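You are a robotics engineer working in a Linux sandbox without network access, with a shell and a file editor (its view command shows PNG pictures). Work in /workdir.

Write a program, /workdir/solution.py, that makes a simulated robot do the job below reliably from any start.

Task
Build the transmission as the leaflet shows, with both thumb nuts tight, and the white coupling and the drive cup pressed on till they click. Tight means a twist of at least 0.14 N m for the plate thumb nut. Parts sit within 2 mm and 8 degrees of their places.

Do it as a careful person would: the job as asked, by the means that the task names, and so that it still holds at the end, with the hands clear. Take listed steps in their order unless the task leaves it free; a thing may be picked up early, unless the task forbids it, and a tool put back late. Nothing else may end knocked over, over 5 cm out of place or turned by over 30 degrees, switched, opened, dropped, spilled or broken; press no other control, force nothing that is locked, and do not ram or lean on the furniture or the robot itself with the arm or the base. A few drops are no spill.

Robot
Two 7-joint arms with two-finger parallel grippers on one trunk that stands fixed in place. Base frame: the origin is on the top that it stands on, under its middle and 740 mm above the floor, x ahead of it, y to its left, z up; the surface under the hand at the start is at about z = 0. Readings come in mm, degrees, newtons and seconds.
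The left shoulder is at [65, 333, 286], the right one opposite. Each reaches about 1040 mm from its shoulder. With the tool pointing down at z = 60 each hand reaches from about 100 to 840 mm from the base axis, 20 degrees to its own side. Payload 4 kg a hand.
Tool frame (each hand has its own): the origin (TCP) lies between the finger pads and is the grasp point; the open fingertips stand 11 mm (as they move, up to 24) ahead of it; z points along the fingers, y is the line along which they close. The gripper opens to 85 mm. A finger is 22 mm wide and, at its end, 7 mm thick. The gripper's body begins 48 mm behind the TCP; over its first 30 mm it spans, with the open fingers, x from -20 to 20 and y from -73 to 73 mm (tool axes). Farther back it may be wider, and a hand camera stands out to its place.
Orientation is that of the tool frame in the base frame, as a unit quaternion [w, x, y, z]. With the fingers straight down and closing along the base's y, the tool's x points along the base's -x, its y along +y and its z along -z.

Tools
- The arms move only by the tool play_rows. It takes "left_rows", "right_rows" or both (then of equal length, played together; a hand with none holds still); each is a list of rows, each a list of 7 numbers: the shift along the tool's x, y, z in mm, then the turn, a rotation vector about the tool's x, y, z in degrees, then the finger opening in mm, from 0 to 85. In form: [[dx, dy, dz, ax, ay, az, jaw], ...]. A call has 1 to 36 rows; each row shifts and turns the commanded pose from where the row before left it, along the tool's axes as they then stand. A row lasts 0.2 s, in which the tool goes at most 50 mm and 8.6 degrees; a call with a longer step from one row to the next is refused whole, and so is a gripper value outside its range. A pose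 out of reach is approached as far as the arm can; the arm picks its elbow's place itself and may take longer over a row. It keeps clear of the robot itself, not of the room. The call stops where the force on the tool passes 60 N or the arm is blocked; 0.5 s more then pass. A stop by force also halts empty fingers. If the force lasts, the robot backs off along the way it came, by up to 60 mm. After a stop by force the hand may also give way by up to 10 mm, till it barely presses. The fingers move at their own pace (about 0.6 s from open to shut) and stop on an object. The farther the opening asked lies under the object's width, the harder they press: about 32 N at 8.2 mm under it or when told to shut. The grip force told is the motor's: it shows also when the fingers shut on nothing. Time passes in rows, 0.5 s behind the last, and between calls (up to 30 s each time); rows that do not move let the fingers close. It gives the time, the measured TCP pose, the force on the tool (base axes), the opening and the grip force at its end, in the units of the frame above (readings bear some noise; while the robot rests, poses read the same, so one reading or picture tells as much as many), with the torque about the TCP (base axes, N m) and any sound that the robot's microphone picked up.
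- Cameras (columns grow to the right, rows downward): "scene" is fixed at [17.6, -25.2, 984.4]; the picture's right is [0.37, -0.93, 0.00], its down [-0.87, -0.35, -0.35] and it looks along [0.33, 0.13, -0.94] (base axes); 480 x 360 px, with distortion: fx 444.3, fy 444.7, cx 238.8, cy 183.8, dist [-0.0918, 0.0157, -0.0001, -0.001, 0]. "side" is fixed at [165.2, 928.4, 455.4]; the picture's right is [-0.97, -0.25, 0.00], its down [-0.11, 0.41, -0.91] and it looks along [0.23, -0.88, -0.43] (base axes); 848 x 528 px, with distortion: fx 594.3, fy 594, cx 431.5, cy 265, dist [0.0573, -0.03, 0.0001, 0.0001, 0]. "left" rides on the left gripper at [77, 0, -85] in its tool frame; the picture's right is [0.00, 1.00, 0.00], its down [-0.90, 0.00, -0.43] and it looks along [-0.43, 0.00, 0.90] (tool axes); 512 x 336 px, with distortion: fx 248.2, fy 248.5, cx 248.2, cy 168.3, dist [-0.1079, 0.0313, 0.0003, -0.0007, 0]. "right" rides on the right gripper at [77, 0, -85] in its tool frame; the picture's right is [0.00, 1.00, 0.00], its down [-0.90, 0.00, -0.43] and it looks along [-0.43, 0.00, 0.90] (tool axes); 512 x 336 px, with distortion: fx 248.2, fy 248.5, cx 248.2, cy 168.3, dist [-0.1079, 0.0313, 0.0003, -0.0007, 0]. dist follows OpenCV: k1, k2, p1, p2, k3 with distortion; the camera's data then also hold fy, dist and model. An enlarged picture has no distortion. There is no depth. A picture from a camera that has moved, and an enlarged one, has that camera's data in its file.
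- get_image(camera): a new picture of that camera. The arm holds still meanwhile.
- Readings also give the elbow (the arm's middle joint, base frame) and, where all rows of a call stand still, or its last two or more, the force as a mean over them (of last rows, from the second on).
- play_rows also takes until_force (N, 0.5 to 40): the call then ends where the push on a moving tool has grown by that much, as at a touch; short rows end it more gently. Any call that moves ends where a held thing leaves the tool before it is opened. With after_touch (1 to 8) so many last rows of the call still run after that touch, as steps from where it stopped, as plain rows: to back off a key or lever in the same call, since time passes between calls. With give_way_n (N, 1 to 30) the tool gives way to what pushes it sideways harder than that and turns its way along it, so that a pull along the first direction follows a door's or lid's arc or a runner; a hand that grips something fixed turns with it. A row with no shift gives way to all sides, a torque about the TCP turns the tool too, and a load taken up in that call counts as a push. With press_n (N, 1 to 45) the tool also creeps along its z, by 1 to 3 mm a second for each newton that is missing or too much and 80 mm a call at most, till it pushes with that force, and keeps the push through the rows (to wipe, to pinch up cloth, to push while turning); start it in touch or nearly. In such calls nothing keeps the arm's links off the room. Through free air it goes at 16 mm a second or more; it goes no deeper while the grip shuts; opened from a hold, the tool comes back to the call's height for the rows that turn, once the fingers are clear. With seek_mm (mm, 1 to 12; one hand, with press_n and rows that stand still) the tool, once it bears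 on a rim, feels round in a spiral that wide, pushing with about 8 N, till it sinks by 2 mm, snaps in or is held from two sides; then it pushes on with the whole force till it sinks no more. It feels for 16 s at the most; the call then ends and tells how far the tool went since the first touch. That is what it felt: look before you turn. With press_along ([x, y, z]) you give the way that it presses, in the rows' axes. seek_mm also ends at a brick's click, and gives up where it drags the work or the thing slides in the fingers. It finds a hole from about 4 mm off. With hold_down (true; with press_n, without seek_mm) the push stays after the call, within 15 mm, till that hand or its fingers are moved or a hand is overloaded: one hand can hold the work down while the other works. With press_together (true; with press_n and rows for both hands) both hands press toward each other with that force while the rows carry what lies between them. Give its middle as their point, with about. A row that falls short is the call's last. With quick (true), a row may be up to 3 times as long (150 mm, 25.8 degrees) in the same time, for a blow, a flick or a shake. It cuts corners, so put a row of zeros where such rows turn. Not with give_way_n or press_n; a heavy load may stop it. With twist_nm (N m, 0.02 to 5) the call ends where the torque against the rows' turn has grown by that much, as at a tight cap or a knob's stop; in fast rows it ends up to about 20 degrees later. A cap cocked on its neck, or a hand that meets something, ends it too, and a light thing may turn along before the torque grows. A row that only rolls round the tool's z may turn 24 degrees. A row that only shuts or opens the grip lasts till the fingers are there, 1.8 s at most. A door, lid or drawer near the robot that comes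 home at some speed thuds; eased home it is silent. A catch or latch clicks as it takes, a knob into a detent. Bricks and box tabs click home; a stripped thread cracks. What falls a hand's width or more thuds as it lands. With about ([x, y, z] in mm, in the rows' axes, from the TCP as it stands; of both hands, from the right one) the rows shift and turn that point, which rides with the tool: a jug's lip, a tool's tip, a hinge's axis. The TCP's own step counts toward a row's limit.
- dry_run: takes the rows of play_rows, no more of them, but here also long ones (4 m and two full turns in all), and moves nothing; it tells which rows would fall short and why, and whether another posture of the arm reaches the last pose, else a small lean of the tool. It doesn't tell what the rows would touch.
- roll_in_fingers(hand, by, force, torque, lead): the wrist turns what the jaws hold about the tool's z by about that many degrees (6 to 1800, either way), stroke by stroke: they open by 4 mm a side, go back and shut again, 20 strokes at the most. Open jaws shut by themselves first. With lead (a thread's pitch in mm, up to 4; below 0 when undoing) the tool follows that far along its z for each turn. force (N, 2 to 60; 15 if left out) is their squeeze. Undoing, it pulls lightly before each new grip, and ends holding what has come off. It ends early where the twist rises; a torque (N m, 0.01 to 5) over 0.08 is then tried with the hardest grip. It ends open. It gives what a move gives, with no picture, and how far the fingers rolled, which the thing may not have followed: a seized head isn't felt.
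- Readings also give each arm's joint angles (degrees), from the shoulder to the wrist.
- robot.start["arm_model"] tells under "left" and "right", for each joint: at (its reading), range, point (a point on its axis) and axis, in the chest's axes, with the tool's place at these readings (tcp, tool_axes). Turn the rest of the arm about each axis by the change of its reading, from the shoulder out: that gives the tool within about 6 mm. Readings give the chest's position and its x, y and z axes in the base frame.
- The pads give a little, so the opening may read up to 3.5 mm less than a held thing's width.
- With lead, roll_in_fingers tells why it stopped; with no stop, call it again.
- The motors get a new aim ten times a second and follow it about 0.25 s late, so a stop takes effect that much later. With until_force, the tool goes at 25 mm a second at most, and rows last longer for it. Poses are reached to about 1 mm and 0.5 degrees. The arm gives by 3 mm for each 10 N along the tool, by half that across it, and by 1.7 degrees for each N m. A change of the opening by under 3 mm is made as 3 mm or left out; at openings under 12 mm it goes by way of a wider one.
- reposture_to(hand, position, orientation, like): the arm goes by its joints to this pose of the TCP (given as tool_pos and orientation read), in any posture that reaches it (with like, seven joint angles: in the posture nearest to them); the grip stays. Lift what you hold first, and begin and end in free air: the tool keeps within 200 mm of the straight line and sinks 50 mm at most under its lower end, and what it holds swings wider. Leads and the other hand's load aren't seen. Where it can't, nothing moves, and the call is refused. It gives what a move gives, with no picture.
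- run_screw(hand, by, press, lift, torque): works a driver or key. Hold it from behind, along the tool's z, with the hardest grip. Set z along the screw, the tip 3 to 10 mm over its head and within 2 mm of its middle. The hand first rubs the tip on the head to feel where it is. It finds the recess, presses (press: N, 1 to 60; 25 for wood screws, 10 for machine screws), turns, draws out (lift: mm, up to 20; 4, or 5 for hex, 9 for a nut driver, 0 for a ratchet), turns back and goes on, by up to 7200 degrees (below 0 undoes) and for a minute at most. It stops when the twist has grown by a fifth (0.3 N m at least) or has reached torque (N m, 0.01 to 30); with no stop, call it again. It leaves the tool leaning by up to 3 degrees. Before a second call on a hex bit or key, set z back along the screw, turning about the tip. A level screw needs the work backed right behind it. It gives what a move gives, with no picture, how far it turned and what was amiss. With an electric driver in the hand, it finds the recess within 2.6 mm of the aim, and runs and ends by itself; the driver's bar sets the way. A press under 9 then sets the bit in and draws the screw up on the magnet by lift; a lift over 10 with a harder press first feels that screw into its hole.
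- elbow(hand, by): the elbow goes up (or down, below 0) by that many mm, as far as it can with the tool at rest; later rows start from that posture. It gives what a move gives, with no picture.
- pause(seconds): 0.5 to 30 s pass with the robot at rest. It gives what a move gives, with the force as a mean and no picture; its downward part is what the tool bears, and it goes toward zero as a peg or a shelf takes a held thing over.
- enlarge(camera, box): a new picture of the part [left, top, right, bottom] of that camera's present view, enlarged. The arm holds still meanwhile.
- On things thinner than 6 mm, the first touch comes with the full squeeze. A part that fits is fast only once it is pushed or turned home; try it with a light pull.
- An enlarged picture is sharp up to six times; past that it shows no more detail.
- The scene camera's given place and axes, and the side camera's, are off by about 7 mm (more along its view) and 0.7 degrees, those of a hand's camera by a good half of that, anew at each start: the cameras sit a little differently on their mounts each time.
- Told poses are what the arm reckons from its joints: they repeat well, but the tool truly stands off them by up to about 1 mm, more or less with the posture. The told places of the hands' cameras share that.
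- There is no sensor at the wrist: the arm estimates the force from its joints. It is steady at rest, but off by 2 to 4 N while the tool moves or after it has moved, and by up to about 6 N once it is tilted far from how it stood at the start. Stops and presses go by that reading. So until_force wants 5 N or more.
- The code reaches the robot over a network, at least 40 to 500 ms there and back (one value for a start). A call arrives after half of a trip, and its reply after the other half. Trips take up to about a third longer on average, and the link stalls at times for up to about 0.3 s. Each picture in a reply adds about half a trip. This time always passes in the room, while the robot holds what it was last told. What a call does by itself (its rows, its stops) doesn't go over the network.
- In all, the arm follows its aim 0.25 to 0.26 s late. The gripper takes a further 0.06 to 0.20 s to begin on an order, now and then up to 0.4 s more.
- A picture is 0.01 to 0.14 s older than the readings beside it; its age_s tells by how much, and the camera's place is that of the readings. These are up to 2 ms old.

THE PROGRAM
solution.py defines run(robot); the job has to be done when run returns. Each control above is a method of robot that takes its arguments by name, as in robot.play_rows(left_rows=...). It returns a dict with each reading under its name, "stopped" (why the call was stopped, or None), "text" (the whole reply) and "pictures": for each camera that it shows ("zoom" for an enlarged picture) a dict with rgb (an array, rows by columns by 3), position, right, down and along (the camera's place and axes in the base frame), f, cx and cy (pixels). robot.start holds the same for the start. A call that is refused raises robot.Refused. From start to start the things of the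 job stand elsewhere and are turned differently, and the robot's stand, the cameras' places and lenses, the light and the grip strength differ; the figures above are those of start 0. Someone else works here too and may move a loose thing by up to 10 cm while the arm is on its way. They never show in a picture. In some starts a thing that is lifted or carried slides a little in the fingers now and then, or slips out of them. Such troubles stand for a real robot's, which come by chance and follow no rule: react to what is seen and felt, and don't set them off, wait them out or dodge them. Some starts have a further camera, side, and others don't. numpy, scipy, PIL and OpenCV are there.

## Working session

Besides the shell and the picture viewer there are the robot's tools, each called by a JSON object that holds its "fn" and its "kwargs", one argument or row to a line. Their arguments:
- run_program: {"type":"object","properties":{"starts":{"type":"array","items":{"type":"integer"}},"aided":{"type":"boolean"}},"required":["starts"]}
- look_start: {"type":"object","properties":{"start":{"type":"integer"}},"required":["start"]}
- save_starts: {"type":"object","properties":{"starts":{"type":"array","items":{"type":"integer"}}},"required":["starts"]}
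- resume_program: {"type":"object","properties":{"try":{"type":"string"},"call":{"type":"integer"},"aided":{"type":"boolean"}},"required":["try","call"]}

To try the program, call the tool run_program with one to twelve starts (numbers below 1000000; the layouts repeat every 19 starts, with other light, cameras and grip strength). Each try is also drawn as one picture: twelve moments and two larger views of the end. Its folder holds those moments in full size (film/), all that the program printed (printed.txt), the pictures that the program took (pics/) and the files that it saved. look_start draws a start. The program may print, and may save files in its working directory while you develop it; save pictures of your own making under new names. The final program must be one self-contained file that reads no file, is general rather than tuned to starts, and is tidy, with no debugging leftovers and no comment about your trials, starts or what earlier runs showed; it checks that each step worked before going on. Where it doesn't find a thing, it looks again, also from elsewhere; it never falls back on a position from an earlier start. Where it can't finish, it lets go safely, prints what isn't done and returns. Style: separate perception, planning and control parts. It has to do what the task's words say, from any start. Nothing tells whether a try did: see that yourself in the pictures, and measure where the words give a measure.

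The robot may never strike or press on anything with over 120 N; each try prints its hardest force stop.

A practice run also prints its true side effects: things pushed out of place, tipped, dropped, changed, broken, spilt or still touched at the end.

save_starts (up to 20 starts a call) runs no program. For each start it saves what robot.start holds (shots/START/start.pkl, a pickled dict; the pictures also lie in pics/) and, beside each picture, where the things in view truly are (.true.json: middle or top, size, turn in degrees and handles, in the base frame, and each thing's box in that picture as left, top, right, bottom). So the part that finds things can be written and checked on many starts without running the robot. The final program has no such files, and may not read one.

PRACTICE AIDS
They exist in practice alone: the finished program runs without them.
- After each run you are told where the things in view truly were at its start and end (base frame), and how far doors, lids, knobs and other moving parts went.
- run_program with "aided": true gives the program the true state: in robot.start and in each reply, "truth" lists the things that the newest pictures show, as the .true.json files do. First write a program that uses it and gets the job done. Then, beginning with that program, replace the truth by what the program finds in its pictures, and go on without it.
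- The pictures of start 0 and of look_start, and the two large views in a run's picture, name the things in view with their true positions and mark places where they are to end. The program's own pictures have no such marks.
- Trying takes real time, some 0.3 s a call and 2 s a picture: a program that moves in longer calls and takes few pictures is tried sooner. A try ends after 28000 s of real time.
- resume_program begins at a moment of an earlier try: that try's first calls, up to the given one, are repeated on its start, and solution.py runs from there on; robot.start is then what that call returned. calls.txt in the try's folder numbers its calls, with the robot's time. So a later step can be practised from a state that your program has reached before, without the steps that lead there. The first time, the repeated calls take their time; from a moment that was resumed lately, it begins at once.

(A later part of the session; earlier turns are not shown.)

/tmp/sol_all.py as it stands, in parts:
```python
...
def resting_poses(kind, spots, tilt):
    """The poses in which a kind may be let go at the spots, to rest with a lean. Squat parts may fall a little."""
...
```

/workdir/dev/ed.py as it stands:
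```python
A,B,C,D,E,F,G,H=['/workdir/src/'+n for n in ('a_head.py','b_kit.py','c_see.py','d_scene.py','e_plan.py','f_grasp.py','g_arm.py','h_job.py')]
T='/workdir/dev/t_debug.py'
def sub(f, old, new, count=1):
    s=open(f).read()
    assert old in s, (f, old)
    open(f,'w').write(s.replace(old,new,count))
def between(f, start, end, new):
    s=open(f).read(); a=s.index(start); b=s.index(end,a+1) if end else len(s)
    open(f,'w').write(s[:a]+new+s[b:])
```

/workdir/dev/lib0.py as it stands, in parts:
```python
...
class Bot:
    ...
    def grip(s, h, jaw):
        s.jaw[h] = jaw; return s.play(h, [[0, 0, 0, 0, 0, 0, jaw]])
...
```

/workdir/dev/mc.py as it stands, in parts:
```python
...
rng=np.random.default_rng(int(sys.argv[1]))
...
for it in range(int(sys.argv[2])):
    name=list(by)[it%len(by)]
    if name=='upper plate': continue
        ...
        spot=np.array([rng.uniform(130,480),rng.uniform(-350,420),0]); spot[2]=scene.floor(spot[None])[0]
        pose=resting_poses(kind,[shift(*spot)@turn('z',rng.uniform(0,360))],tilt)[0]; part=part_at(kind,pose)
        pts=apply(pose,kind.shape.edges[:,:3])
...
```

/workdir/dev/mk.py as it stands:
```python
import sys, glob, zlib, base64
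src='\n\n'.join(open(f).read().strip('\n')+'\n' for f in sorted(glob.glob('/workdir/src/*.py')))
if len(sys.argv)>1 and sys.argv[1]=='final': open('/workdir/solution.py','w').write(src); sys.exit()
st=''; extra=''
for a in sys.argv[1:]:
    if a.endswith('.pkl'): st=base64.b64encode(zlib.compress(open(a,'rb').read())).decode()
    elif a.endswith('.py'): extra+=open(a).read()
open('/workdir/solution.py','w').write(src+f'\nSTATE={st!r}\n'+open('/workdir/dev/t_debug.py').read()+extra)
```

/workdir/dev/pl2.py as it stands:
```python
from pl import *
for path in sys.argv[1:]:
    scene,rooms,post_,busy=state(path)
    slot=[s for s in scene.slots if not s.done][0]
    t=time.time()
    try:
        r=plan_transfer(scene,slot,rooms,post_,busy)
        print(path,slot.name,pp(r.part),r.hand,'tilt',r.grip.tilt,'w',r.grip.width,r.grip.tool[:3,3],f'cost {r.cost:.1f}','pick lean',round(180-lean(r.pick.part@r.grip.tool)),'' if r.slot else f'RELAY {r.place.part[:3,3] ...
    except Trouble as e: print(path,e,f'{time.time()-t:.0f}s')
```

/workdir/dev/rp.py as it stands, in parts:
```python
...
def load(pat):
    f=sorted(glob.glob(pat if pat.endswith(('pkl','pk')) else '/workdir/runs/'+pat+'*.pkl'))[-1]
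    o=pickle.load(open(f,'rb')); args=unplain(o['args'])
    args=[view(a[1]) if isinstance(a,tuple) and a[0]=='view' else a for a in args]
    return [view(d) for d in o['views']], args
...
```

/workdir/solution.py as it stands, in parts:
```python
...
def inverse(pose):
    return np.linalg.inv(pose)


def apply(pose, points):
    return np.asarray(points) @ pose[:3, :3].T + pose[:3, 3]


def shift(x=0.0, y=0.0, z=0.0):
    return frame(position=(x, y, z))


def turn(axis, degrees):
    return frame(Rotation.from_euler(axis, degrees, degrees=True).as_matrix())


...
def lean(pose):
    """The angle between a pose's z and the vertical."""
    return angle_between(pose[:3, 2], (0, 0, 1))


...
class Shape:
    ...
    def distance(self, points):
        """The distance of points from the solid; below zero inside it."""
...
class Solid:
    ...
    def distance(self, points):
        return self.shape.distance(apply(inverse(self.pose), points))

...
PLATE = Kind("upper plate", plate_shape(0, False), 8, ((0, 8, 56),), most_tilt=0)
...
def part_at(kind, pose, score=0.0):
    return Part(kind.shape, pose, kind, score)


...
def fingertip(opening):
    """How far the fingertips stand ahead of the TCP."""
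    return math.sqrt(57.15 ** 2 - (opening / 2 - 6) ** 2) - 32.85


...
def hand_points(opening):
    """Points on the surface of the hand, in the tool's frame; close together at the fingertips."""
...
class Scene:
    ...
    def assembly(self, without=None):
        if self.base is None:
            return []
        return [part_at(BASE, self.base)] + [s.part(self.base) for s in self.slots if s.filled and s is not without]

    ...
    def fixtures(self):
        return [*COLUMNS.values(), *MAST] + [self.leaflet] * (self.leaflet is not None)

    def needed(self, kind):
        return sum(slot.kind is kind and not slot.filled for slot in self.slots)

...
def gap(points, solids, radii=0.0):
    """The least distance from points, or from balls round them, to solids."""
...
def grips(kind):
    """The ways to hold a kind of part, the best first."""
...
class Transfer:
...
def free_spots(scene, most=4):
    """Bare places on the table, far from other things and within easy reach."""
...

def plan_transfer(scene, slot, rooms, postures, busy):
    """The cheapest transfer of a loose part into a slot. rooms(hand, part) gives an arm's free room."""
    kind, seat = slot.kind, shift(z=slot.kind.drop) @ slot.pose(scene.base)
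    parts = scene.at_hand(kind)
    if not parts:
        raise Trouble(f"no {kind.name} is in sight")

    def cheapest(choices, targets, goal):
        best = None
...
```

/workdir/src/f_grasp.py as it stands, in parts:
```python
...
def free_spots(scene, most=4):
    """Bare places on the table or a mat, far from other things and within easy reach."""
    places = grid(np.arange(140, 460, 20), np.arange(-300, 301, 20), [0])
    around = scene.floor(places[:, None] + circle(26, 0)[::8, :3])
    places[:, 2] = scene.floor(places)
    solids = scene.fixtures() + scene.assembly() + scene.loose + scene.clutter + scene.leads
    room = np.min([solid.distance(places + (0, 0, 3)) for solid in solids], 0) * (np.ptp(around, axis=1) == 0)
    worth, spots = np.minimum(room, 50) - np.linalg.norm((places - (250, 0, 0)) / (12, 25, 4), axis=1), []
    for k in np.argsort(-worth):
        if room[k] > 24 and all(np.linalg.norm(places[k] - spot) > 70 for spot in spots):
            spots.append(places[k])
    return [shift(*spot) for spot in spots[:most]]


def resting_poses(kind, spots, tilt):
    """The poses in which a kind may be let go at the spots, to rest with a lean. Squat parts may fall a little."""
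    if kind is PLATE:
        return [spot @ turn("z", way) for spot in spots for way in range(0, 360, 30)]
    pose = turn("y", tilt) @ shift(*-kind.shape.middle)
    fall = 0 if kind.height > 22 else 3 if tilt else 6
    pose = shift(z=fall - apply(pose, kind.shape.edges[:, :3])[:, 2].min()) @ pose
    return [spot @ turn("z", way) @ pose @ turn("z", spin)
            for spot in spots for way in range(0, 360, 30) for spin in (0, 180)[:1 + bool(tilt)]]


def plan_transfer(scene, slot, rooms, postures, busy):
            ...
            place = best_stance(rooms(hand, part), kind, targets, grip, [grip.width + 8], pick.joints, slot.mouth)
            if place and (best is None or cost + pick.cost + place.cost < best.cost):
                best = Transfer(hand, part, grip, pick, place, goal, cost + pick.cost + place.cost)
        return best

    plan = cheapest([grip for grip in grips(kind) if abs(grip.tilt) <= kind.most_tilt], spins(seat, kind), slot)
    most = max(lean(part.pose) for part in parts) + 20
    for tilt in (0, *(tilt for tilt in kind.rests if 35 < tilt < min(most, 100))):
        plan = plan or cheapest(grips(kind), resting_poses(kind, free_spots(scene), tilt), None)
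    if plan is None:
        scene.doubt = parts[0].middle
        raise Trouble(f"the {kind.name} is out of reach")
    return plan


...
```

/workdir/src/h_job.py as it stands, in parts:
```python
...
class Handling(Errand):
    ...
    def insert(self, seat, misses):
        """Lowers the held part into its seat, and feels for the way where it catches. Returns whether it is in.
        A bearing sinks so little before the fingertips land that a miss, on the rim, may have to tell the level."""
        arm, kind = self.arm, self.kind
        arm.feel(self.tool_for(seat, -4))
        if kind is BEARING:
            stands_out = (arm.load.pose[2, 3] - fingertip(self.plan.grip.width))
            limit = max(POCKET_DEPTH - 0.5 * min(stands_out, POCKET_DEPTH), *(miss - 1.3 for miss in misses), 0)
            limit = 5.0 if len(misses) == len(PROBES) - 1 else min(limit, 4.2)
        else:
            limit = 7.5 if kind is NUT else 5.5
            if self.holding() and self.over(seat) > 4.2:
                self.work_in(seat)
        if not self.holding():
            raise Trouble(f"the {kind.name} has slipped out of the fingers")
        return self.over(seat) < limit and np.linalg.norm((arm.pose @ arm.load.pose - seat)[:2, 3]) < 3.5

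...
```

```bash
cd /workdir/dev; python3 - <<'EOF'
from ed import *
sub(H,"stands_out = (arm.load.pose[2, 3] - fingertip(self.plan.grip.width))","stands_out = apply(inverse(arm.load.pose), hand_points(self.plan.grip.width))[:, 2].min()")
sub(F,"""        plan = plan or cheapest(grips(kind), resting_poses(kind, free_spots(scene), tilt), None)
""","""        plan = plan or cheapest(grips(kind), resting_poses(kind, scene, tilt), None)
""")
between(F,"def resting_poses(","def plan_transfer(",'''def resting_poses(kind, scene, tilt):
    """The poses in which a kind may be let go at free spots, to rest with a lean. Squat parts may fall a little."""
    pose = turn("y", tilt) @ shift(*-kind.shape.middle)
    fall = 0 if kind.height > 22 or kind is PLATE else 3 if tilt else 6
    pose = shift(z=fall - apply(pose, kind.shape.edges[:, :3])[:, 2].min()) @ pose
    poses = [spot @ turn("z", way) @ pose for spot in free_spots(scene) for way in range(0, 360, 30)]
    return [pose @ turn("z", spin) for pose in poses for spin in (0, 180)[:1 + bool(tilt)]
            if gap(apply(pose, kind.shape.edges[::3, :3]), scene.obstacles()) > 5]


''')
sub(F,"""    solids = scene.fixtures() + scene.assembly() + scene.loose + scene.clutter + scene.leads
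    room = np.min([solid.distance(places + (0, 0, 3)) for solid in solids], 0) * (np.ptp(around, axis=1) == 0)
""","""    room = np.min([solid.distance(places + (0, 0, 3)) for solid in scene.obstacles()], 0)
    room[np.ptp(around, axis=1) > 0] = 0
""")
sub(D,"    def needed(self, kind):","""    def obstacles(self):
        return self.fixtures() + self.assembly() + self.loose + self.clutter + self.leads

    def needed(self, kind):""")
sub('/workdir/dev/mc.py',"pose=resting_poses(kind,[shift(*spot)@turn('z',rng.uniform(0,360))],tilt)[0]; part=part_at(kind,pose)","pose=turn('y',tilt)@shift(*-kind.shape.middle); pose=shift(*spot)@turn('z',rng.uniform(0,360))@shift(z=-apply(pose,kind.shape.edges[:,:3])[:,2].min())@pose; part=part_at(kind,pose)")
sub('/workdir/dev/mc.py',"    name=list(by)[it%len(by)]","    name=sys.argv[3] if sys.argv[3:] else list(by)[it%len(by)]")
EOF
timeout 200 python3 mc.py 3 6 coupling | cut -c5-; python3 pl2.py 016_start22/state0306 016_start5/state0162 016_start1/state0555; cd ..; python3 dev/mk.py; python3 -m pyflakes solution.py 2>/dev/null | head
```

```text
start25/state0593 coupling L90 [213. 267.   7.] > r t40 c12 SLOT 3s
start0/state0712 coupling L90 [282.  19.   0.] FAIL 4s
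start21/state0678 coupling L180 [170. -49.   0.] > l t150 c13 L90 > r t40 c10 SLOT 22s
start11/state0674 coupling L90 [229. 149.   7.] > l t40 c10 SLOT 1s
start25/state0593 coupling L90 [131. 400.   0.] FAIL 2s
start0/state0712 coupling L90 [442. 101.   0.] > r t75 c10 L90 > l t90 c10 L90 > l t60 c16 L0 > l t0 c0 SLOT 23s
016_start22/state0306 sleeve at the axle end sleeve [235.8 232.9   7.8] L90 s0.47 right tilt 75 w 15.5 [20.79  0.   26.18] cost 9.3 pick lean 15 RELAY [200.    24.5    7.85] L90 5s
016_start5/state0162 small gear small gear [139.3 285.7  11.8] L89 s0.47 right tilt 120 w 23 [-20.81  -0.    14.98] cost 21.5 pick lean 34 RELAY [184.95 120.     4.73] L63 10s
016_start1/state0555 thumb nut at the axle end thumb nut [ 401.9 -117.5   15.8] L91 s0.48 left tilt -30 w 20 [-18.11   0.    22.44] cost 13.5 pick lean 59 RELAY [220. -60.   6.] L0 8s
```

{"fn": "run_program", "kwargs": {
  "starts": [39,41,43,46,47,48,49,51,42,45,50,52],
  "aided": true
}}

```text
start 39: the program ran to its end; ended at 1178 s after 607 calls; force stops 0; side effects: none; picture: runs/017_start39/film.png
truly, at the start (base frame, mm): transmission base middle [361.0, 41.0, 35.0], turned -82.0 degrees; sealed bearing middle [284.0, 319.0, 18.0], turned -91.0 degrees; sealed bearing middle [283.0, 263.0, 18.0], turned -91.0 degrees; sealed bearing middle [281.0, 207.0, 18.0], turned -91.0 degrees; sealed bearing middle [232.0, 320.0, 18.0], turned -91.0 degrees; sealed bearing middle [231.0, 265.0, 18.0], turned -91.0 degrees; sealed bearing middle [229.0, 209.0, 18.0], turned -91.0 degrees; small gear middle [259.0, 413.0, 28.0], turned -150.0 degrees; idler gear middle [168.0, 386.0, 24.0], turned 119.0 degrees; large gear middle [463.0, 358.0, 24.0], turned -168.0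 degrees; pillar sleeve middle [237.0, 143.0, 8.0], turned -179.0 degrees; pillar sleeve middle [238.0, -34.0, 16.0], turned -88.0 degrees; upper plate middle [398.0, -201.0, 19.0], turned -90.0 degrees; plate thumb nut middle [190.0, 59.0, 7.0], turned -26.0 degrees; plate thumb nut middle [446.0, -82.0, 7.0], turned 80.0 degrees; motor coupling middle [244.0, -224.0, 15.0], turned 125.0 degrees
truly, at the end (base frame, mm): transmission base middle [361.0, 40.0, 35.0], turned -82.0 degrees; sealed bearing middle [360.0, 51.0, 24.0], turned -94.0 degrees; sealed bearing middle [366.0, 11.0, 24.0], turned -106.0 degrees; sealed bearing middle [366.0, 11.0, 62.0], turned -108.0 degrees; sealed bearing middle [356.0, 79.0, 24.0], turned -103.0 degrees; sealed bearing middle [360.0, 51.0, 62.0], turned -89.0 degrees; sealed bearing middle [356.0, 78.0, 62.0], turned -89.0 degrees; small gear middle [356.0, 79.0, 46.0], turned -149.0 degrees; idler gear middle [360.0, 51.0, 42.0], turned 73.0 degrees; large gear middle [366.0, 11.0, 46.0], turned 176.0 degrees; pillar sleeve middle [372.0, -33.0, 39.0], turned -114.0 degrees; pillar sleeve middle [351.0, 113.0, 39.0], turned -56.0 degrees; upper plate middle [361.0, 40.0, 59.0], turned -82.0 degrees; plate thumb nut middle [350.0, 114.0, 69.0], turned 158.0 degrees; plate thumb nut middle [372.0, -33.0, 69.0], turned -90.0 degrees; motor coupling middle [356.0, 79.0, 74.0], turned 153.0 degrees
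                                                                                                                                                                                                                                                                                                                                                                                                                                                                                                                                                                                                                                                                                                                                                                                                                                                                                                                                                                                                                                                                                                                                                                                                                                                                                                                                                                                                                                                                                                                                                                                                                                                                                                                                                                                                                                                                                                                                                                                                                                                                                                                                                                                                                                                                                                                                                                                                                                                                                                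                                                                             
TROUBLES 0 [] cpu 124

start 41: the program ran to its end; ended at 1633 s after 830 calls; force stops 0; side effects: none; picture: runs/017_start41/film.png
truly, at the start (base frame, mm): transmission base middle [304.0, 121.0, 35.0], turned -86.0 degrees; sealed bearing middle [219.0, 408.0, 18.0], turned -89.0 degrees; sealed bearing middle [219.0, 352.0, 18.0], turned -89.0 degrees; sealed bearing middle [220.0, 296.0, 18.0], turned -89.0 degrees; sealed bearing middle [167.0, 407.0, 18.0], turned -89.0 degrees; sealed bearing middle [168.0, 351.0, 18.0], turned -89.0 degrees; sealed bearing middle [168.0, 295.0, 18.0], turned -89.0 degrees; small gear middle [129.0, 275.0, 35.0], turned -55.0 degrees; idler gear middle [312.0, 430.0, 31.0], turned -34.0 degrees; large gear middle [269.0, 491.0, 28.0], turned -10.0 degrees; pillar sleeve middle [395.0, 150.0, 16.0], turned 175.0 degrees; pillar sleeve middle [236.0, 234.0, 8.0], turned -178.0 degrees; upper plate middle [348.0, -101.0, 19.0], turned -90.0 degrees; plate thumb nut middle [263.0, -37.0, 14.0], turned -102.0 degrees; plate thumb nut middle [162.0, -191.0, 14.0], turned -146.0 degrees; motor coupling middle [223.0, 212.0, 8.0], turned 100.0 degrees
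truly, at the end (base frame, mm): transmission base middle [303.0, 121.0, 35.0], turned -87.0 degrees; sealed bearing middle [304.0, 92.0, 24.0], turned -75.0 degrees; sealed bearing middle [303.0, 132.0, 24.0], turned -89.0 degrees; sealed bearing middle [301.0, 161.0, 24.0], turned -90.0 degrees; sealed bearing middle [305.0, 92.0, 62.0], turned -73.0 degrees; sealed bearing middle [303.0, 132.0, 62.0], turned -166.0 degrees; sealed bearing middle [302.0, 161.0, 62.0], turned -96.0 degrees; small gear middle [301.0, 161.0, 46.0], turned -89.0 degrees; idler gear middle [303.0, 132.0, 42.0], turned -65.0 degrees; large gear middle [305.0, 92.0, 46.0], turned -85.0 degrees; pillar sleeve middle [300.0, 195.0, 39.0], turned -140.0 degrees; pillar sleeve middle [307.0, 47.0, 39.0], turned -137.0 degrees; upper plate middle [303.0, 121.0, 59.0], turned -87.0 degrees; plate thumb nut middle [299.0, 195.0, 69.0], turned 108.0 degrees; plate thumb nut middle [307.0, 47.0, 69.0], turned 58.0 degrees; motor coupling middle [301.0, 161.0, 74.0], turned 84.0 degrees
                                                                                                                                                                                                                                                                                                                                                                                                                                                                                                                                                                                                                                                                                                                                                                                                                                                                                                                                                                                                                                                                                                                                                                                                                                                                                                                                                                             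                                                                                                                                                                                                                                                                                                                                                                                                                                                                                                                                                                                                                                                                                                                                                                                                                                                                                                                                                 
TROUBLES 3 ['194:small gear:the right arm was stopped: stopped in row 5 (right hand): the held thi', '441:upper plate:the right arm was stopped: stopped in row 5 (right hand): the held thi', '687:thumb nut at the axle end:the thumb nut has been moved'] cpu 408

start 43: the program ran to its end; ended at 1434 s after 648 calls; force stops 0; side effects: none; picture: runs/017_start43/film.png
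truly, at the start (base frame, mm): transmission base middle [320.0, -11.0, 35.0], turned -87.0 degrees; sealed bearing middle [277.0, 277.0, 18.0], turned -87.0 degrees; sealed bearing middle [280.0, 221.0, 18.0], turned -87.0 degrees; sealed bearing middle [283.0, 165.0, 18.0], turned -87.0 degrees; sealed bearing middle [225.0, 275.0, 18.0], turned -87.0 degrees; sealed bearing middle [228.0, 219.0, 18.0], turned -87.0 degrees; sealed bearing middle [231.0, 163.0, 18.0], turned -87.0 degrees; small gear middle [138.0, 287.0, 11.0], turned -87.0 degrees; idler gear middle [403.0, 320.0, 31.0], turned 97.0 degrees; large gear middle [198.0, -86.0, 28.0], turned -44.0 degrees; pillar sleeve middle [493.0, 308.0, 16.0], turned 83.0 degrees; pillar sleeve middle [203.0, 24.0, 16.0], turned -48.0 degrees; upper plate middle [398.0, -251.0, 19.0], turned -90.0 degrees; plate thumb nut middle [434.0, 33.0, 7.0], turned 152.0 degrees; plate thumb nut middle [241.0, -309.0, 14.0], turned 70.0 degrees; motor coupling middle [99.0, -261.0, 8.0], turned -21.0 degrees
truly, at the end (base frame, mm): transmission base middle [320.0, -12.0, 35.0], turned -87.0 degrees; sealed bearing middle [318.0, 27.0, 62.0], turned -102.0 degrees; sealed bearing middle [319.0, 0.0, 24.0], turned -102.0 degrees; sealed bearing middle [317.0, 28.0, 24.0], turned -102.0 degrees; sealed bearing middle [319.0, 0.0, 62.0], turned -103.0 degrees; sealed bearing middle [321.0, -41.0, 24.0], turned -120.0 degrees; sealed bearing middle [321.0, -41.0, 62.0], turned -119.0 degrees; small gear middle [318.0, 28.0, 46.0], turned -114.0 degrees; idler gear middle [319.0, 0.0, 42.0], turned 53.0 degrees; large gear middle [321.0, -41.0, 46.0], turned -29.0 degrees; pillar sleeve middle [316.0, 62.0, 39.0],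 turned 54.0 degrees; pillar sleeve middle [323.0, -85.0, 39.0], turned -63.0 degrees; upper plate middle [320.0, -12.0, 59.0], turned -87.0 degrees; plate thumb nut middle [316.0, 62.0, 69.0], turned 6.0 degrees; plate thumb nut middle [323.0, -85.0, 69.0], turned -82.0 degrees; motor coupling middle [318.0, 28.0, 74.0], turned -31.0 degrees
                                                                                                                                                                                                                                                                                                                                                                                                                                                                                                                                                                                                                                                                                                                                                                                                                                                                                                                                                                                                                                                                                                                                                                                                                                                                                                                                                                                                                                                                                                                                                                                                                                                                                                                                                                                                                                                                                                                                                                                                                                                                                                                                       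                                                                                                                                                                                                                                                                                                                                                                         
TROUBLES 1 ['210:small gear:the small gear lies otherwise than it seemed'] cpu 146

start 46: the program ran to its end; ended at 2294 s after 942 calls; force stops 0; side effects: none; picture: runs/017_start46/film.png
truly, at the start (base frame, mm): transmission base middle [288.0, 34.0, 35.0], turned -90.0 degrees; sealed bearing middle [246.0, 325.0, 18.0], turned -90.0 degrees; sealed bearing middle [246.0, 269.0, 18.0], turned -90.0 degrees; sealed bearing middle [246.0, 213.0, 18.0], turned -90.0 degrees; sealed bearing middle [194.0, 325.0, 18.0], turned -90.0 degrees; sealed bearing middle [194.0, 269.0, 18.0], turned -90.0 degrees; sealed bearing middle [194.0, 213.0, 18.0], turned -90.0 degrees; small gear middle [439.0, 327.0, 28.0], turned 67.0 degrees; idler gear middle [340.0, 229.0, 31.0], turned -127.0 degrees; large gear middle [147.0, 91.0, 28.0], turned -153.0 degrees; pillar sleeve middle [245.0, 403.0, 8.0], turned 4.0 degrees; pillar sleeve middle [205.0, 132.0, 16.0], turned -134.0 degrees; upper plate middle [348.0, -201.0, 19.0], turned -90.0 degrees; plate thumb nut middle [405.0, 1.0, 7.0], turned -54.0 degrees; plate thumb nut middle [142.0, 1.0, 7.0], turned -84.0 degrees; motor coupling middle [269.0, -117.0, 15.0], turned 69.0 degrees
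truly, at the end (base frame, mm): transmission base middle [288.0, 34.0, 35.0], turned -90.0 degrees; sealed bearing middle [288.0, 73.0, 24.0], turned -105.0 degrees; sealed bearing middle [288.0, 45.0, 24.0], turned -105.0 degrees; sealed bearing middle [288.0, 5.0, 24.0], turned -106.0 degrees; sealed bearing middle [288.0, 5.0, 62.0], turned -120.0 degrees; sealed bearing middle [287.0, 46.0, 62.0], turned 165.0 degrees; sealed bearing middle [288.0, 73.0, 62.0], turned -104.0 degrees; small gear middle [288.0, 73.0, 46.0], turned 22.0 degrees; idler gear middle [287.0, 46.0, 42.0], turned -157.0 degrees; large gear middle [288.0, 5.0, 46.0], turned -138.0 degrees; pillar sleeve middle [288.0, -40.0, 39.0], turned 169.0 degrees; pillar sleeve middle [288.0, 108.0, 39.0], turned -149.0 degrees; upper plate middle [288.0, 34.0, 59.0], turned -90.0 degrees; plate thumb nut middle [288.0, 108.0, 69.0], turned 158.0 degrees; plate thumb nut middle [288.0, -40.0, 69.0], turned 80.0 degrees; motor coupling middle [288.0, 73.0, 74.0], turned 88.0 degrees
                                                                                                                                                                                                                                                                                                                                                                                                                                                                                                                                                                                                                                                                                                                                                                                                                                                                                                                                                                                                                                                                                                                                                                                                                                                                                                                                                                                   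                                                                                                                                                                                                                                                                                                                                                                                                                                                                                                                                                                                 
TROUBLES 10 ['266:sleeve at the motor end:the sleeve has been moved', '358:upper plate:the right arm was stopped: stopped in row 4 (right hand): the held thi', '454:upper idler bearing:the right arm was stopped: stopped in row 1 (right hand): the held thi', '525:upper idler bearing:the bearing lies otherwise than it seemed', '532:upper idler bearing:the bearing is no longer where it was', '576:upper idler bearing:the bearing lies otherwise than it seemed', '582:upper idler bearing:the bearing lies otherwise than it seemed', '588:upper idler bearing:the bearing lies otherwise than it seemed'] cpu 472

start 47: the program ran to its end; ended at 1179 s after 599 calls; force stops 0; side effects: none; picture: runs/017_start47/film.png
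truly, at the start (base frame, mm): transmission base middle [341.0, 0.0, 35.0], turned -89.0 degrees; sealed bearing middle [280.0, 287.0, 18.0], turned -88.0 degrees; sealed bearing middle [281.0, 231.0, 18.0], turned -88.0 degrees; sealed bearing middle [283.0, 175.0, 18.0], turned -88.0 degrees; sealed bearing middle [228.0, 285.0, 18.0], turned -88.0 degrees; sealed bearing middle [229.0, 229.0, 18.0], turned -88.0 degrees; sealed bearing middle [231.0, 173.0, 18.0], turned -88.0 degrees; small gear middle [212.0, 140.0, 18.0], turned 92.0 degrees; idler gear middle [198.0, -75.0, 24.0], turned -56.0 degrees; large gear middle [241.0, 41.0, 28.0], turned 102.0 degrees; pillar sleeve middle [261.0, 326.0, 23.0], turned 87.0 degrees; pillar sleeve middle [316.0, 176.0, 23.0], turned 92.0 degrees; upper plate middle [399.0, -236.0, 19.0], turned -88.0 degrees; plate thumb nut middle [447.0, -32.0, 7.0], turned 72.0 degrees; plate thumb nut middle [137.0, -159.0, 7.0], turned 123.0 degrees; motor coupling middle [82.0, -214.0, 8.0], turned -8.0 degrees
truly, at the end (base frame, mm): transmission base middle [341.0, 0.0, 35.0], turned -89.0 degrees; sealed bearing middle [342.0, -29.0, 62.0], turned -118.0 degrees; sealed bearing middle [342.0, -29.0, 24.0], turned -104.0 degrees; sealed bearing middle [340.0, 38.0, 62.0], turned -104.0 degrees; sealed bearing middle [340.0, 11.0, 24.0], turned -104.0 degrees; sealed bearing middle [340.0, 39.0, 24.0], turned -104.0 degrees; sealed bearing middle [340.0, 11.0, 62.0], turned -105.0 degrees; small gear middle [340.0, 39.0, 46.0], turned 74.0 degrees; idler gear middle [341.0, 11.0, 42.0], turned -71.0 degrees; large gear middle [342.0, -29.0, 46.0], turned 87.0 degrees; pillar sleeve middle [343.0, -74.0, 39.0], turned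 27.0 degrees; pillar sleeve middle [339.0, 73.0, 39.0], turned 77.0 degrees; upper plate middle [341.0, 0.0, 59.0], turned -89.0 degrees; plate thumb nut middle [339.0, 74.0, 69.0], turned -83.0 degrees; plate thumb nut middle [342.0, -74.0, 69.0], turned -9.0 degrees; motor coupling middle [340.0, 39.0, 74.0], turned 37.0 degrees
                                                                                                                                                                                                                                                                                                                                                                                                                                                                                                                                                                                                                                                                                                                                                                                                                                                                                                                                                                                                                                                                                                                                                                                                                                                                                                                                                                                                                                                                                                                                                                                                                                                                                                                                                                                                                                                                                                                                                                                                                                                                                                                                                  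                                                                                                                                                                                                                                                                                                                                                                                                                           
TROUBLES 0 [] cpu 113

start 48: the program ran to its end; ended at 1348 s after 604 calls; force stops 0; side effects: none; picture: runs/017_start48/film.png
truly, at the start (base frame, mm): transmission base middle [338.0, 34.0, 35.0], turned -90.0 degrees; sealed bearing middle [296.0, 325.0, 18.0], turned -90.0 degrees; sealed bearing middle [296.0, 269.0, 18.0], turned -90.0 degrees; sealed bearing middle [296.0, 213.0, 18.0], turned -90.0 degrees; sealed bearing middle [244.0, 325.0, 18.0], turned -90.0 degrees; sealed bearing middle [244.0, 269.0, 18.0], turned -90.0 degrees; sealed bearing middle [244.0, 213.0, 18.0], turned -90.0 degrees; small gear middle [455.0, -14.0, 28.0], turned 92.0 degrees; idler gear middle [214.0, 381.0, 24.0], turned -100.0 degrees; large gear middle [215.0, -17.0, 28.0], turned 4.0 degrees; pillar sleeve middle [262.0, 135.0, 16.0], turned 23.0 degrees; pillar sleeve middle [302.0, 408.0, 8.0], turned -180.0 degrees; upper plate middle [394.0, -194.0, 19.0], turned -94.0 degrees; plate thumb nut middle [410.0, 114.0, 7.0], turned 60.0 degrees; plate thumb nut middle [233.0, 85.0, 7.0], turned 10.0 degrees; motor coupling middle [198.0, -268.0, 15.0], turned -166.0 degrees
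truly, at the end (base frame, mm): transmission base middle [338.0, 34.0, 35.0], turned -90.0 degrees; sealed bearing middle [338.0, 74.0, 24.0], turned -105.0 degrees; sealed bearing middle [338.0, 6.0, 24.0], turned -105.0 degrees; sealed bearing middle [337.0, 46.0, 62.0], turned -104.0 degrees; sealed bearing middle [338.0, 46.0, 24.0], turned -104.0 degrees; sealed bearing middle [338.0, 73.0, 62.0], turned -103.0 degrees; sealed bearing middle [338.0, 6.0, 62.0], turned -104.0 degrees; small gear middle [337.0, 74.0, 46.0], turned 108.0 degrees; idler gear middle [338.0, 46.0, 42.0], turned -130.0 degrees; large gear middle [338.0, 6.0, 46.0], turned -10.0 degrees; pillar sleeve middle [338.0, 109.0, 39.0], turned 22.0 degrees; pillar sleeve middle [338.0, -39.0, 39.0], turned 158.0 degrees; upper plate middle [338.0, 35.0, 59.0], turned -90.0 degrees; plate thumb nut middle [338.0, -40.0, 69.0], turned -107.0 degrees; plate thumb nut middle [338.0, 108.0, 69.0], turned 172.0 degrees; motor coupling middle [337.0, 73.0, 74.0], turned -138.0 degrees
                                                                                                                                                                                                                                                                                                                                                                                                                                                                                                                                                                                                                                                                                                                                                                                                                                                                                                                                                                                                                                                                                                                                                                                                                                                                                                                                                                                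                                                                                                                                                                                                                                                                                                                                                                                                                                                                                                                                                                                                                                                                                                                                                                                                                                                                                                                                                                                                                                                                                                                                                                                             
TROUBLES 0 [] cpu 120

start 49: the program ran to its end; ended at 1392 s after 642 calls; force stops 0; side effects: none; picture: runs/017_start49/film.png
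truly, at the start (base frame, mm): transmission base middle [338.0, -16.0, 35.0], turned -90.0 degrees; sealed bearing middle [296.0, 275.0, 18.0], turned -90.0 degrees; sealed bearing middle [296.0, 219.0, 18.0], turned -90.0 degrees; sealed bearing middle [296.0, 163.0, 18.0], turned -90.0 degrees; sealed bearing middle [244.0, 275.0, 18.0], turned -90.0 degrees; sealed bearing middle [244.0, 219.0, 18.0], turned -90.0 degrees; sealed bearing middle [244.0, 163.0, 18.0], turned -90.0 degrees; small gear middle [173.0, 363.0, 28.0], turned 122.0 degrees; idler gear middle [298.0, 387.0, 24.0], turned 141.0 degrees; large gear middle [198.0, -51.0, 28.0], turned -75.0 degrees; pillar sleeve middle [114.0, 265.0, 16.0], turned -169.0 degrees; pillar sleeve middle [548.0, 274.0, 16.0], turned 32.0 degrees; upper plate middle [398.0, -251.0, 19.0], turned -90.0 degrees; plate thumb nut middle [282.0, -357.0, 11.0], turned 67.0 degrees; plate thumb nut middle [251.0, 63.0, 7.0], turned -55.0 degrees; motor coupling middle [252.0, -53.0, 8.0], turned -179.0 degrees
truly, at the end (base frame, mm): transmission base middle [338.0, -16.0, 35.0], turned -90.0 degrees; sealed bearing middle [338.0, -5.0, 62.0], turned -105.0 degrees; sealed bearing middle [338.0, -45.0, 62.0], turned -106.0 degrees; sealed bearing middle [338.0, 23.0, 24.0], turned -105.0 degrees; sealed bearing middle [338.0, -45.0, 24.0], turned -119.0 degrees; sealed bearing middle [338.0, 22.0, 62.0], turned -105.0 degrees; sealed bearing middle [338.0, -5.0, 24.0], turned -105.0 degrees; small gear middle [338.0, 23.0, 46.0], turned 78.0 degrees; idler gear middle [338.0, -5.0, 42.0], turned 142.0 degrees; large gear middle [338.0, -45.0, 46.0], turned -90.0 degrees; pillar sleeve middle [337.0, -90.0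, 39.0], turned 176.0 degrees; pillar sleeve middle [338.0, 57.0, 39.0], turned 16.0 degrees; upper plate middle [338.0, -16.0, 59.0], turned -91.0 degrees; plate thumb nut middle [337.0, -90.0, 69.0], turned 8.0 degrees; plate thumb nut middle [338.0, 58.0, 69.0], turned 123.0 degrees; motor coupling middle [338.0, 23.0, 74.0], turned -163.0 degrees
                                                                                                                                                                                                                                                                                                                                                                                                                                                                                                                                                                                                                                                                                                                                                                                                                                                                                                                                                                                                                                                                                                                                                                                                                                                                                                                                                                                                                                                                                                                                                                                                                                                                                                                                                                                                                                                                                                                                                                                                                                                                                                                               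                                                                                                                                                                                                                                                                                                                                                                                                                                              
TROUBLES 0 [] cpu 176

start 51: the program ran to its end; ended at 2137 s after 825 calls; force stops 0; side effects: none; picture: runs/017_start51/film.png
truly, at the start (base frame, mm): transmission base middle [323.0, 90.0, 35.0], turned -104.0 degrees; sealed bearing middle [296.0, 375.0, 18.0], turned -90.0 degrees; sealed bearing middle [296.0, 319.0, 18.0], turned -90.0 degrees; sealed bearing middle [296.0, 263.0, 18.0], turned -90.0 degrees; sealed bearing middle [244.0, 375.0, 18.0], turned -90.0 degrees; sealed bearing middle [244.0, 319.0, 18.0], turned -90.0 degrees; sealed bearing middle [244.0, 263.0, 18.0], turned -90.0 degrees; small gear middle [193.0, 179.0, 28.0], turned 175.0 degrees; idler gear middle [226.0, 478.0, 24.0], turned 172.0 degrees; large gear middle [539.0, 353.0, 28.0], turned -6.0 degrees; pillar sleeve middle [183.0, 279.0, 8.0], turned 93.0 degrees; pillar sleeve middle [420.0, 20.0, 16.0], turned -46.0 degrees; upper plate middle [400.0, -150.0, 19.0], turned -90.0 degrees; plate thumb nut middle [164.0, -271.0, 7.0], turned 43.0 degrees; plate thumb nut middle [120.0, -236.0, 7.0], turned 4.0 degrees; motor coupling middle [250.0, -184.0, 15.0], turned -121.0 degrees
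truly, at the end (base frame, mm): transmission base middle [320.0, 91.0, 35.0], turned -104.0 degrees; sealed bearing middle [323.0, 101.0, 62.0], turned -180.0 degrees; sealed bearing middle [322.0, 101.0, 24.0], turned -107.0 degrees; sealed bearing middle [329.0, 129.0, 62.0], turned -81.0 degrees; sealed bearing middle [313.0, 62.0, 62.0], turned -118.0 degrees; sealed bearing middle [329.0, 129.0, 24.0], turned -106.0 degrees; sealed bearing middle [313.0, 63.0, 24.0], turned -105.0 degrees; small gear middle [329.0, 129.0, 46.0], turned 161.0 degrees; idler gear middle [323.0, 101.0, 42.0], turned -174.0 degrees; large gear middle [313.0, 63.0, 46.0], turned -51.0 degrees; pillar sleeve middle [302.0, 19.0, 39.0], turned 98.0 degrees; pillar sleeve middle [337.0, 163.0, 39.0], turned -31.0 degrees; upper plate middle [320.0, 91.0, 59.0], turned -103.0 degrees; plate thumb nut middle [337.0, 163.0, 69.0], turned -94.0 degrees; plate thumb nut middle [302.0, 19.0, 69.0], turned -151.0 degrees; motor coupling middle [329.0, 129.0, 74.0], turned -95.0 degrees
                                                                                                                                                                                                                                                                                                                                                                                                                                                                                                                                                                                                                                                                                                                                                                                                                                                                                                                                                                                                                                                                                                                                                                                                                                                                                                                                                                        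                                                                                                                                                                                                                                                                                                                                                                                                                                                                                                                                                                                                                           
TROUBLES 8 ['285:sleeve at the axle end:the sleeve is out of reach', '314:sleeve at the axle end:the sleeve lies otherwise than it seemed', '321:sleeve at the axle end:the sleeve lies otherwise than it seemed', '321:sleeve at the axle end:the sleeve is out of reach', '442:upper idler bearing:the fingers did not get hold of the bearing', '502:upper axle bearing:the fingers did not get hold of the bearing', '535:upper axle bearing:the right arm was stopped: stopped (right hand): the held thing left t', '636:thumb nut at the axle end:the thumb nut has been moved'] cpu 344

start 42: the program ran to its end; ended at 1617 s after 713 calls; force stops 0; side effects: none; picture: runs/017_start42/film.png
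truly, at the start (base frame, mm): transmission base middle [283.0, 25.0, 35.0], turned -97.0 degrees; sealed bearing middle [246.0, 325.0, 18.0], turned -90.0 degrees; sealed bearing middle [246.0, 269.0, 18.0], turned -90.0 degrees; sealed bearing middle [246.0, 213.0, 18.0], turned -90.0 degrees; sealed bearing middle [194.0, 325.0, 18.0], turned -90.0 degrees; sealed bearing middle [194.0, 269.0, 18.0], turned -90.0 degrees; sealed bearing middle [194.0, 213.0, 18.0], turned -90.0 degrees; small gear middle [155.0, 77.0, 28.0], turned -36.0 degrees; idler gear middle [195.0, 419.0, 24.0], turned -93.0 degrees; large gear middle [333.0, 237.0, 35.0], turned 96.0 degrees; pillar sleeve middle [118.0, 123.0, 16.0], turned 43.0 degrees; pillar sleeve middle [507.0, 298.0, 16.0], turned 128.0 degrees; upper plate middle [348.0, -201.0, 19.0], turned -90.0 degrees; plate thumb nut middle [225.0, -292.0, 14.0], turned -27.0 degrees; plate thumb nut middle [236.0, -230.0, 14.0], turned 178.0 degrees; motor coupling middle [380.0, -36.0, 8.0], turned -107.0 degrees
truly, at the end (base frame, mm): transmission base middle [280.0, 25.0, 35.0], turned -98.0 degrees; sealed bearing middle [281.0, 36.0, 24.0], turned -46.0 degrees; sealed bearing middle [286.0, 63.0, 62.0], turned -113.0 degrees; sealed bearing middle [281.0, 36.0, 62.0], turned -106.0 degrees; sealed bearing middle [276.0, -4.0, 62.0], turned -116.0 degrees; sealed bearing middle [286.0, 64.0, 24.0], turned -106.0 degrees; sealed bearing middle [275.0, -3.0, 24.0], turned -106.0 degrees; small gear middle [286.0, 64.0, 46.0], turned -52.0 degrees; idler gear middle [281.0, 36.0, 42.0], turned -109.0 degrees; large gear middle [276.0, -3.0, 46.0], turned 79.0 degrees; pillar sleeve middle [291.0, 98.0, 39.0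], turned 28.0 degrees; pillar sleeve middle [269.0, -48.0, 39.0], turned 95.0 degrees; upper plate middle [280.0, 25.0, 59.0], turned -99.0 degrees; plate thumb nut middle [269.0, -48.0, 69.0], turned 153.0 degrees; plate thumb nut middle [291.0, 98.0, 69.0], turned 33.0 degrees; motor coupling middle [286.0, 64.0, 74.0], turned -112.0 degrees
                                                                                                                                                                                                                                                                                                                                                                                                                                                                                                                                                                                                                                                                                                                                                                                                                                                                                                                                                                                                                                                                                                                                                                                                                                                                                                                                                                                                                                                                                                                                                                                                                                                                                                                                                                                                                                                                                                                                                                                                                                                                                                                                     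                                                                                                                                                                                                                                                                                                                                                                       
TROUBLES 1 ['563:thumb nut at the axle end:the thumb nut is not in its place'] cpu 128

start 45: the program ran to its end; ended at 1272 s after 602 calls; force stops 0; side effects: none; picture: runs/017_start45/film.png
truly, at the start (base frame, mm): transmission base middle [284.0, -80.0, 35.0], turned -90.0 degrees; sealed bearing middle [246.0, 225.0, 18.0], turned -90.0 degrees; sealed bearing middle [246.0, 169.0, 18.0], turned -90.0 degrees; sealed bearing middle [246.0, 113.0, 18.0], turned -90.0 degrees; sealed bearing middle [194.0, 225.0, 18.0], turned -90.0 degrees; sealed bearing middle [194.0, 169.0, 18.0], turned -90.0 degrees; sealed bearing middle [194.0, 113.0, 18.0], turned -90.0 degrees; small gear middle [431.0, 176.0, 28.0], turned -42.0 degrees; idler gear middle [186.0, 3.0, 24.0], turned -135.0 degrees; large gear middle [102.0, 100.0, 28.0], turned 33.0 degrees; pillar sleeve middle [363.0, 92.0, 23.0], turned -75.0 degrees; pillar sleeve middle [62.0, 233.0, 16.0], turned 103.0 degrees; upper plate middle [348.0, -301.0, 19.0], turned -90.0 degrees; plate thumb nut middle [185.0, -153.0, 7.0], turned -38.0 degrees; plate thumb nut middle [396.0, -121.0, 7.0], turned 12.0 degrees; motor coupling middle [103.0, -222.0, 8.0], turned -16.0 degrees
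truly, at the end (base frame, mm): transmission base middle [284.0, -80.0, 35.0], turned -90.0 degrees; sealed bearing middle [284.0, -109.0, 24.0], turned -121.0 degrees; sealed bearing middle [284.0, -41.0, 62.0], turned -103.0 degrees; sealed bearing middle [284.0, -41.0, 24.0], turned -104.0 degrees; sealed bearing middle [284.0, -68.0, 24.0], turned -104.0 degrees; sealed bearing middle [284.0, -109.0, 62.0], turned -120.0 degrees; sealed bearing middle [284.0, -68.0, 62.0], turned -120.0 degrees; small gear middle [284.0, -41.0, 46.0], turned -42.0 degrees; idler gear middle [284.0, -68.0, 42.0], turned -150.0 degrees; large gear middle [284.0, -109.0, 46.0], turned -13.0 degrees; pillar sleeve middle [284.0, -6.0, 39.0], turned -76.0 degrees; pillar sleeve middle [285.0, -154.0, 39.0], turned 101.0 degrees; upper plate middle [284.0, -79.0, 59.0], turned -90.0 degrees; plate thumb nut middle [284.0, -6.0, 69.0], turned 170.0 degrees; plate thumb nut middle [285.0, -154.0, 69.0], turned -170.0 degrees; motor coupling middle [284.0, -41.0, 74.0], turned 18.0 degrees
                                                                                                                                                                                                                                                                                                                                                                                                                                                                                                                                                                                                                                                                                                                                                                                                                                                                                                                                                                                                                                                                                                                                                                                                                                                                                                                                                               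                                                                                                                                                                                                                                                                                                                                                                                                                                                                                                                                                                                                                                                                                                                                                                                                                                                                                                                                                                                                                                                                                                                                                                                                              
TROUBLES 0 [] cpu 150

start 50: the program ran to its end; ended at 1416 s after 634 calls; force stops 0; side effects: none; picture: runs/017_start50/film.png
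truly, at the start (base frame, mm): transmission base middle [293.0, -49.0, 35.0], turned -90.0 degrees; sealed bearing middle [246.0, 225.0, 18.0], turned -90.0 degrees; sealed bearing middle [246.0, 169.0, 18.0], turned -90.0 degrees; sealed bearing middle [246.0, 113.0, 18.0], turned -90.0 degrees; sealed bearing middle [194.0, 225.0, 18.0], turned -90.0 degrees; sealed bearing middle [194.0, 169.0, 18.0], turned -90.0 degrees; sealed bearing middle [194.0, 113.0, 18.0], turned -90.0 degrees; small gear middle [489.0, 270.0, 28.0], turned -70.0 degrees; idler gear middle [46.0, 227.0, 24.0], turned -66.0 degrees; large gear middle [465.0, 203.0, 28.0], turned 179.0 degrees; pillar sleeve middle [147.0, -19.0, 16.0], turned -98.0 degrees; pillar sleeve middle [160.0, 129.0, 23.0], turned 79.0 degrees; upper plate middle [337.0, -289.0, 19.0], turned -86.0 degrees; plate thumb nut middle [184.0, -273.0, 14.0], turned 18.0 degrees; plate thumb nut middle [122.0, -143.0, 7.0], turned 27.0 degrees; motor coupling middle [464.0, -321.0, 8.0], turned 89.0 degrees
truly, at the end (base frame, mm): transmission base middle [293.0, -49.0, 35.0], turned -90.0 degrees; sealed bearing middle [293.0, -38.0, 24.0], turned -105.0 degrees; sealed bearing middle [292.0, -38.0, 62.0], turned -105.0 degrees; sealed bearing middle [292.0, -10.0, 24.0], turned -91.0 degrees; sealed bearing middle [293.0, -78.0, 24.0], turned -121.0 degrees; sealed bearing middle [293.0, -78.0, 62.0], turned -121.0 degrees; sealed bearing middle [293.0, -10.0, 62.0], turned -105.0 degrees; small gear middle [292.0, -10.0, 46.0], turned -111.0 degrees; idler gear middle [292.0, -38.0, 42.0], turned -124.0 degrees; large gear middle [293.0, -78.0, 46.0], turned 179.0 degrees; pillar sleeve middle [293.0,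 -124.0, 39.0], turned -128.0 degrees; pillar sleeve middle [292.0, 24.0, 39.0], turned 66.0 degrees; upper plate middle [293.0, -49.0, 59.0], turned -90.0 degrees; plate thumb nut middle [293.0, -123.0, 69.0], turned -135.0 degrees; plate thumb nut middle [292.0, 25.0, 69.0], turned -107.0 degrees; motor coupling middle [292.0, -10.0, 74.0], turned 134.0 degrees
                                                                                                                                                                                                                                                                                                                                                                                                                                                                                                                                                                                                                                                                                                                                                                                                                                                                                                                                                                                                                                                                                                                                                                                                                                                                                                                                                                                                                                                                                                                                                                                                                                                                                                                                                                                                                                                                                                                                                                                                                                                                                                                  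                                                                                                                                                                                                                                                                                                                                                                                                                                                           
TROUBLES 0 [] cpu 127

start 52: the program ran to its end; ended at 1484 s after 673 calls; force stops 0; side effects: none; picture: runs/017_start52/film.png
truly, at the start (base frame, mm): transmission base middle [365.0, -114.0, 35.0], turned -83.0 degrees; sealed bearing middle [296.0, 175.0, 18.0], turned -90.0 degrees; sealed bearing middle [296.0, 119.0, 18.0], turned -90.0 degrees; sealed bearing middle [296.0, 63.0, 18.0], turned -90.0 degrees; sealed bearing middle [244.0, 175.0, 18.0], turned -90.0 degrees; sealed bearing middle [244.0, 119.0, 18.0], turned -90.0 degrees; sealed bearing middle [244.0, 63.0, 18.0], turned -90.0 degrees; small gear middle [331.0, 24.0, 35.0], turned -109.0 degrees; idler gear middle [250.0, 260.0, 24.0], turned 82.0 degrees; large gear middle [91.0, 141.0, 28.0], turned -53.0 degrees; pillar sleeve middle [511.0, 236.0, 16.0], turned -91.0 degrees; pillar sleeve middle [397.0, 207.0, 23.0], turned -84.0 degrees; upper plate middle [398.0, -351.0, 19.0], turned -90.0 degrees; plate thumb nut middle [194.0, -89.0, 7.0], turned -64.0 degrees; plate thumb nut middle [201.0, -185.0, 7.0], turned 85.0 degrees; motor coupling middle [204.0, -418.0, 15.0], turned 23.0 degrees
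truly, at the end (base frame, mm): transmission base middle [365.0, -114.0, 35.0], turned -83.0 degrees; sealed bearing middle [361.0, -75.0, 62.0], turned -99.0 degrees; sealed bearing middle [368.0, -143.0, 24.0], turned -105.0 degrees; sealed bearing middle [364.0, -103.0, 24.0], turned -30.0 degrees; sealed bearing middle [369.0, -143.0, 62.0], turned -133.0 degrees; sealed bearing middle [363.0, -103.0, 62.0], turned -121.0 degrees; sealed bearing middle [361.0, -75.0, 24.0], turned -78.0 degrees; small gear middle [361.0, -75.0, 46.0], turned -108.0 degrees; idler gear middle [364.0, -103.0, 42.0], turned 52.0 degrees; large gear middle [369.0, -143.0, 46.0], turned -114.0 degrees; pillar sleeve middle [373.0, -188.0, 39.0], turned -135.0 degrees; pillar sleeve middle [356.0, -40.0, 39.0], turned -84.0 degrees; upper plate middle [365.0, -114.0, 59.0], turned -84.0 degrees; plate thumb nut middle [373.0, -188.0, 69.0], turned 156.0 degrees; plate thumb nut middle [356.0, -41.0, 69.0], turned -53.0 degrees; motor coupling middle [361.0, -75.0, 74.0], turned 69.0 degrees
                                                                                                                                                                                                                                                                                                                                                                                                                                                                                                                                                                                                                                                                                                                                                                                                                                                                                                                                                                                                                                                                                                                                                                                                                                                                                                                                                           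                                                                                                                                                                                                                                                                                                                                                                                                                                                                                                                                                                                                                                                                                                                                                                                                                                                                                                                                                                                                                                                               
TROUBLES 2 ['469:thumb nut at the motor end:the left arm was stopped: stopped in row 4 (left hand): the held thing', '613:coupling:the coupling is out of reach'] cpu 96
```

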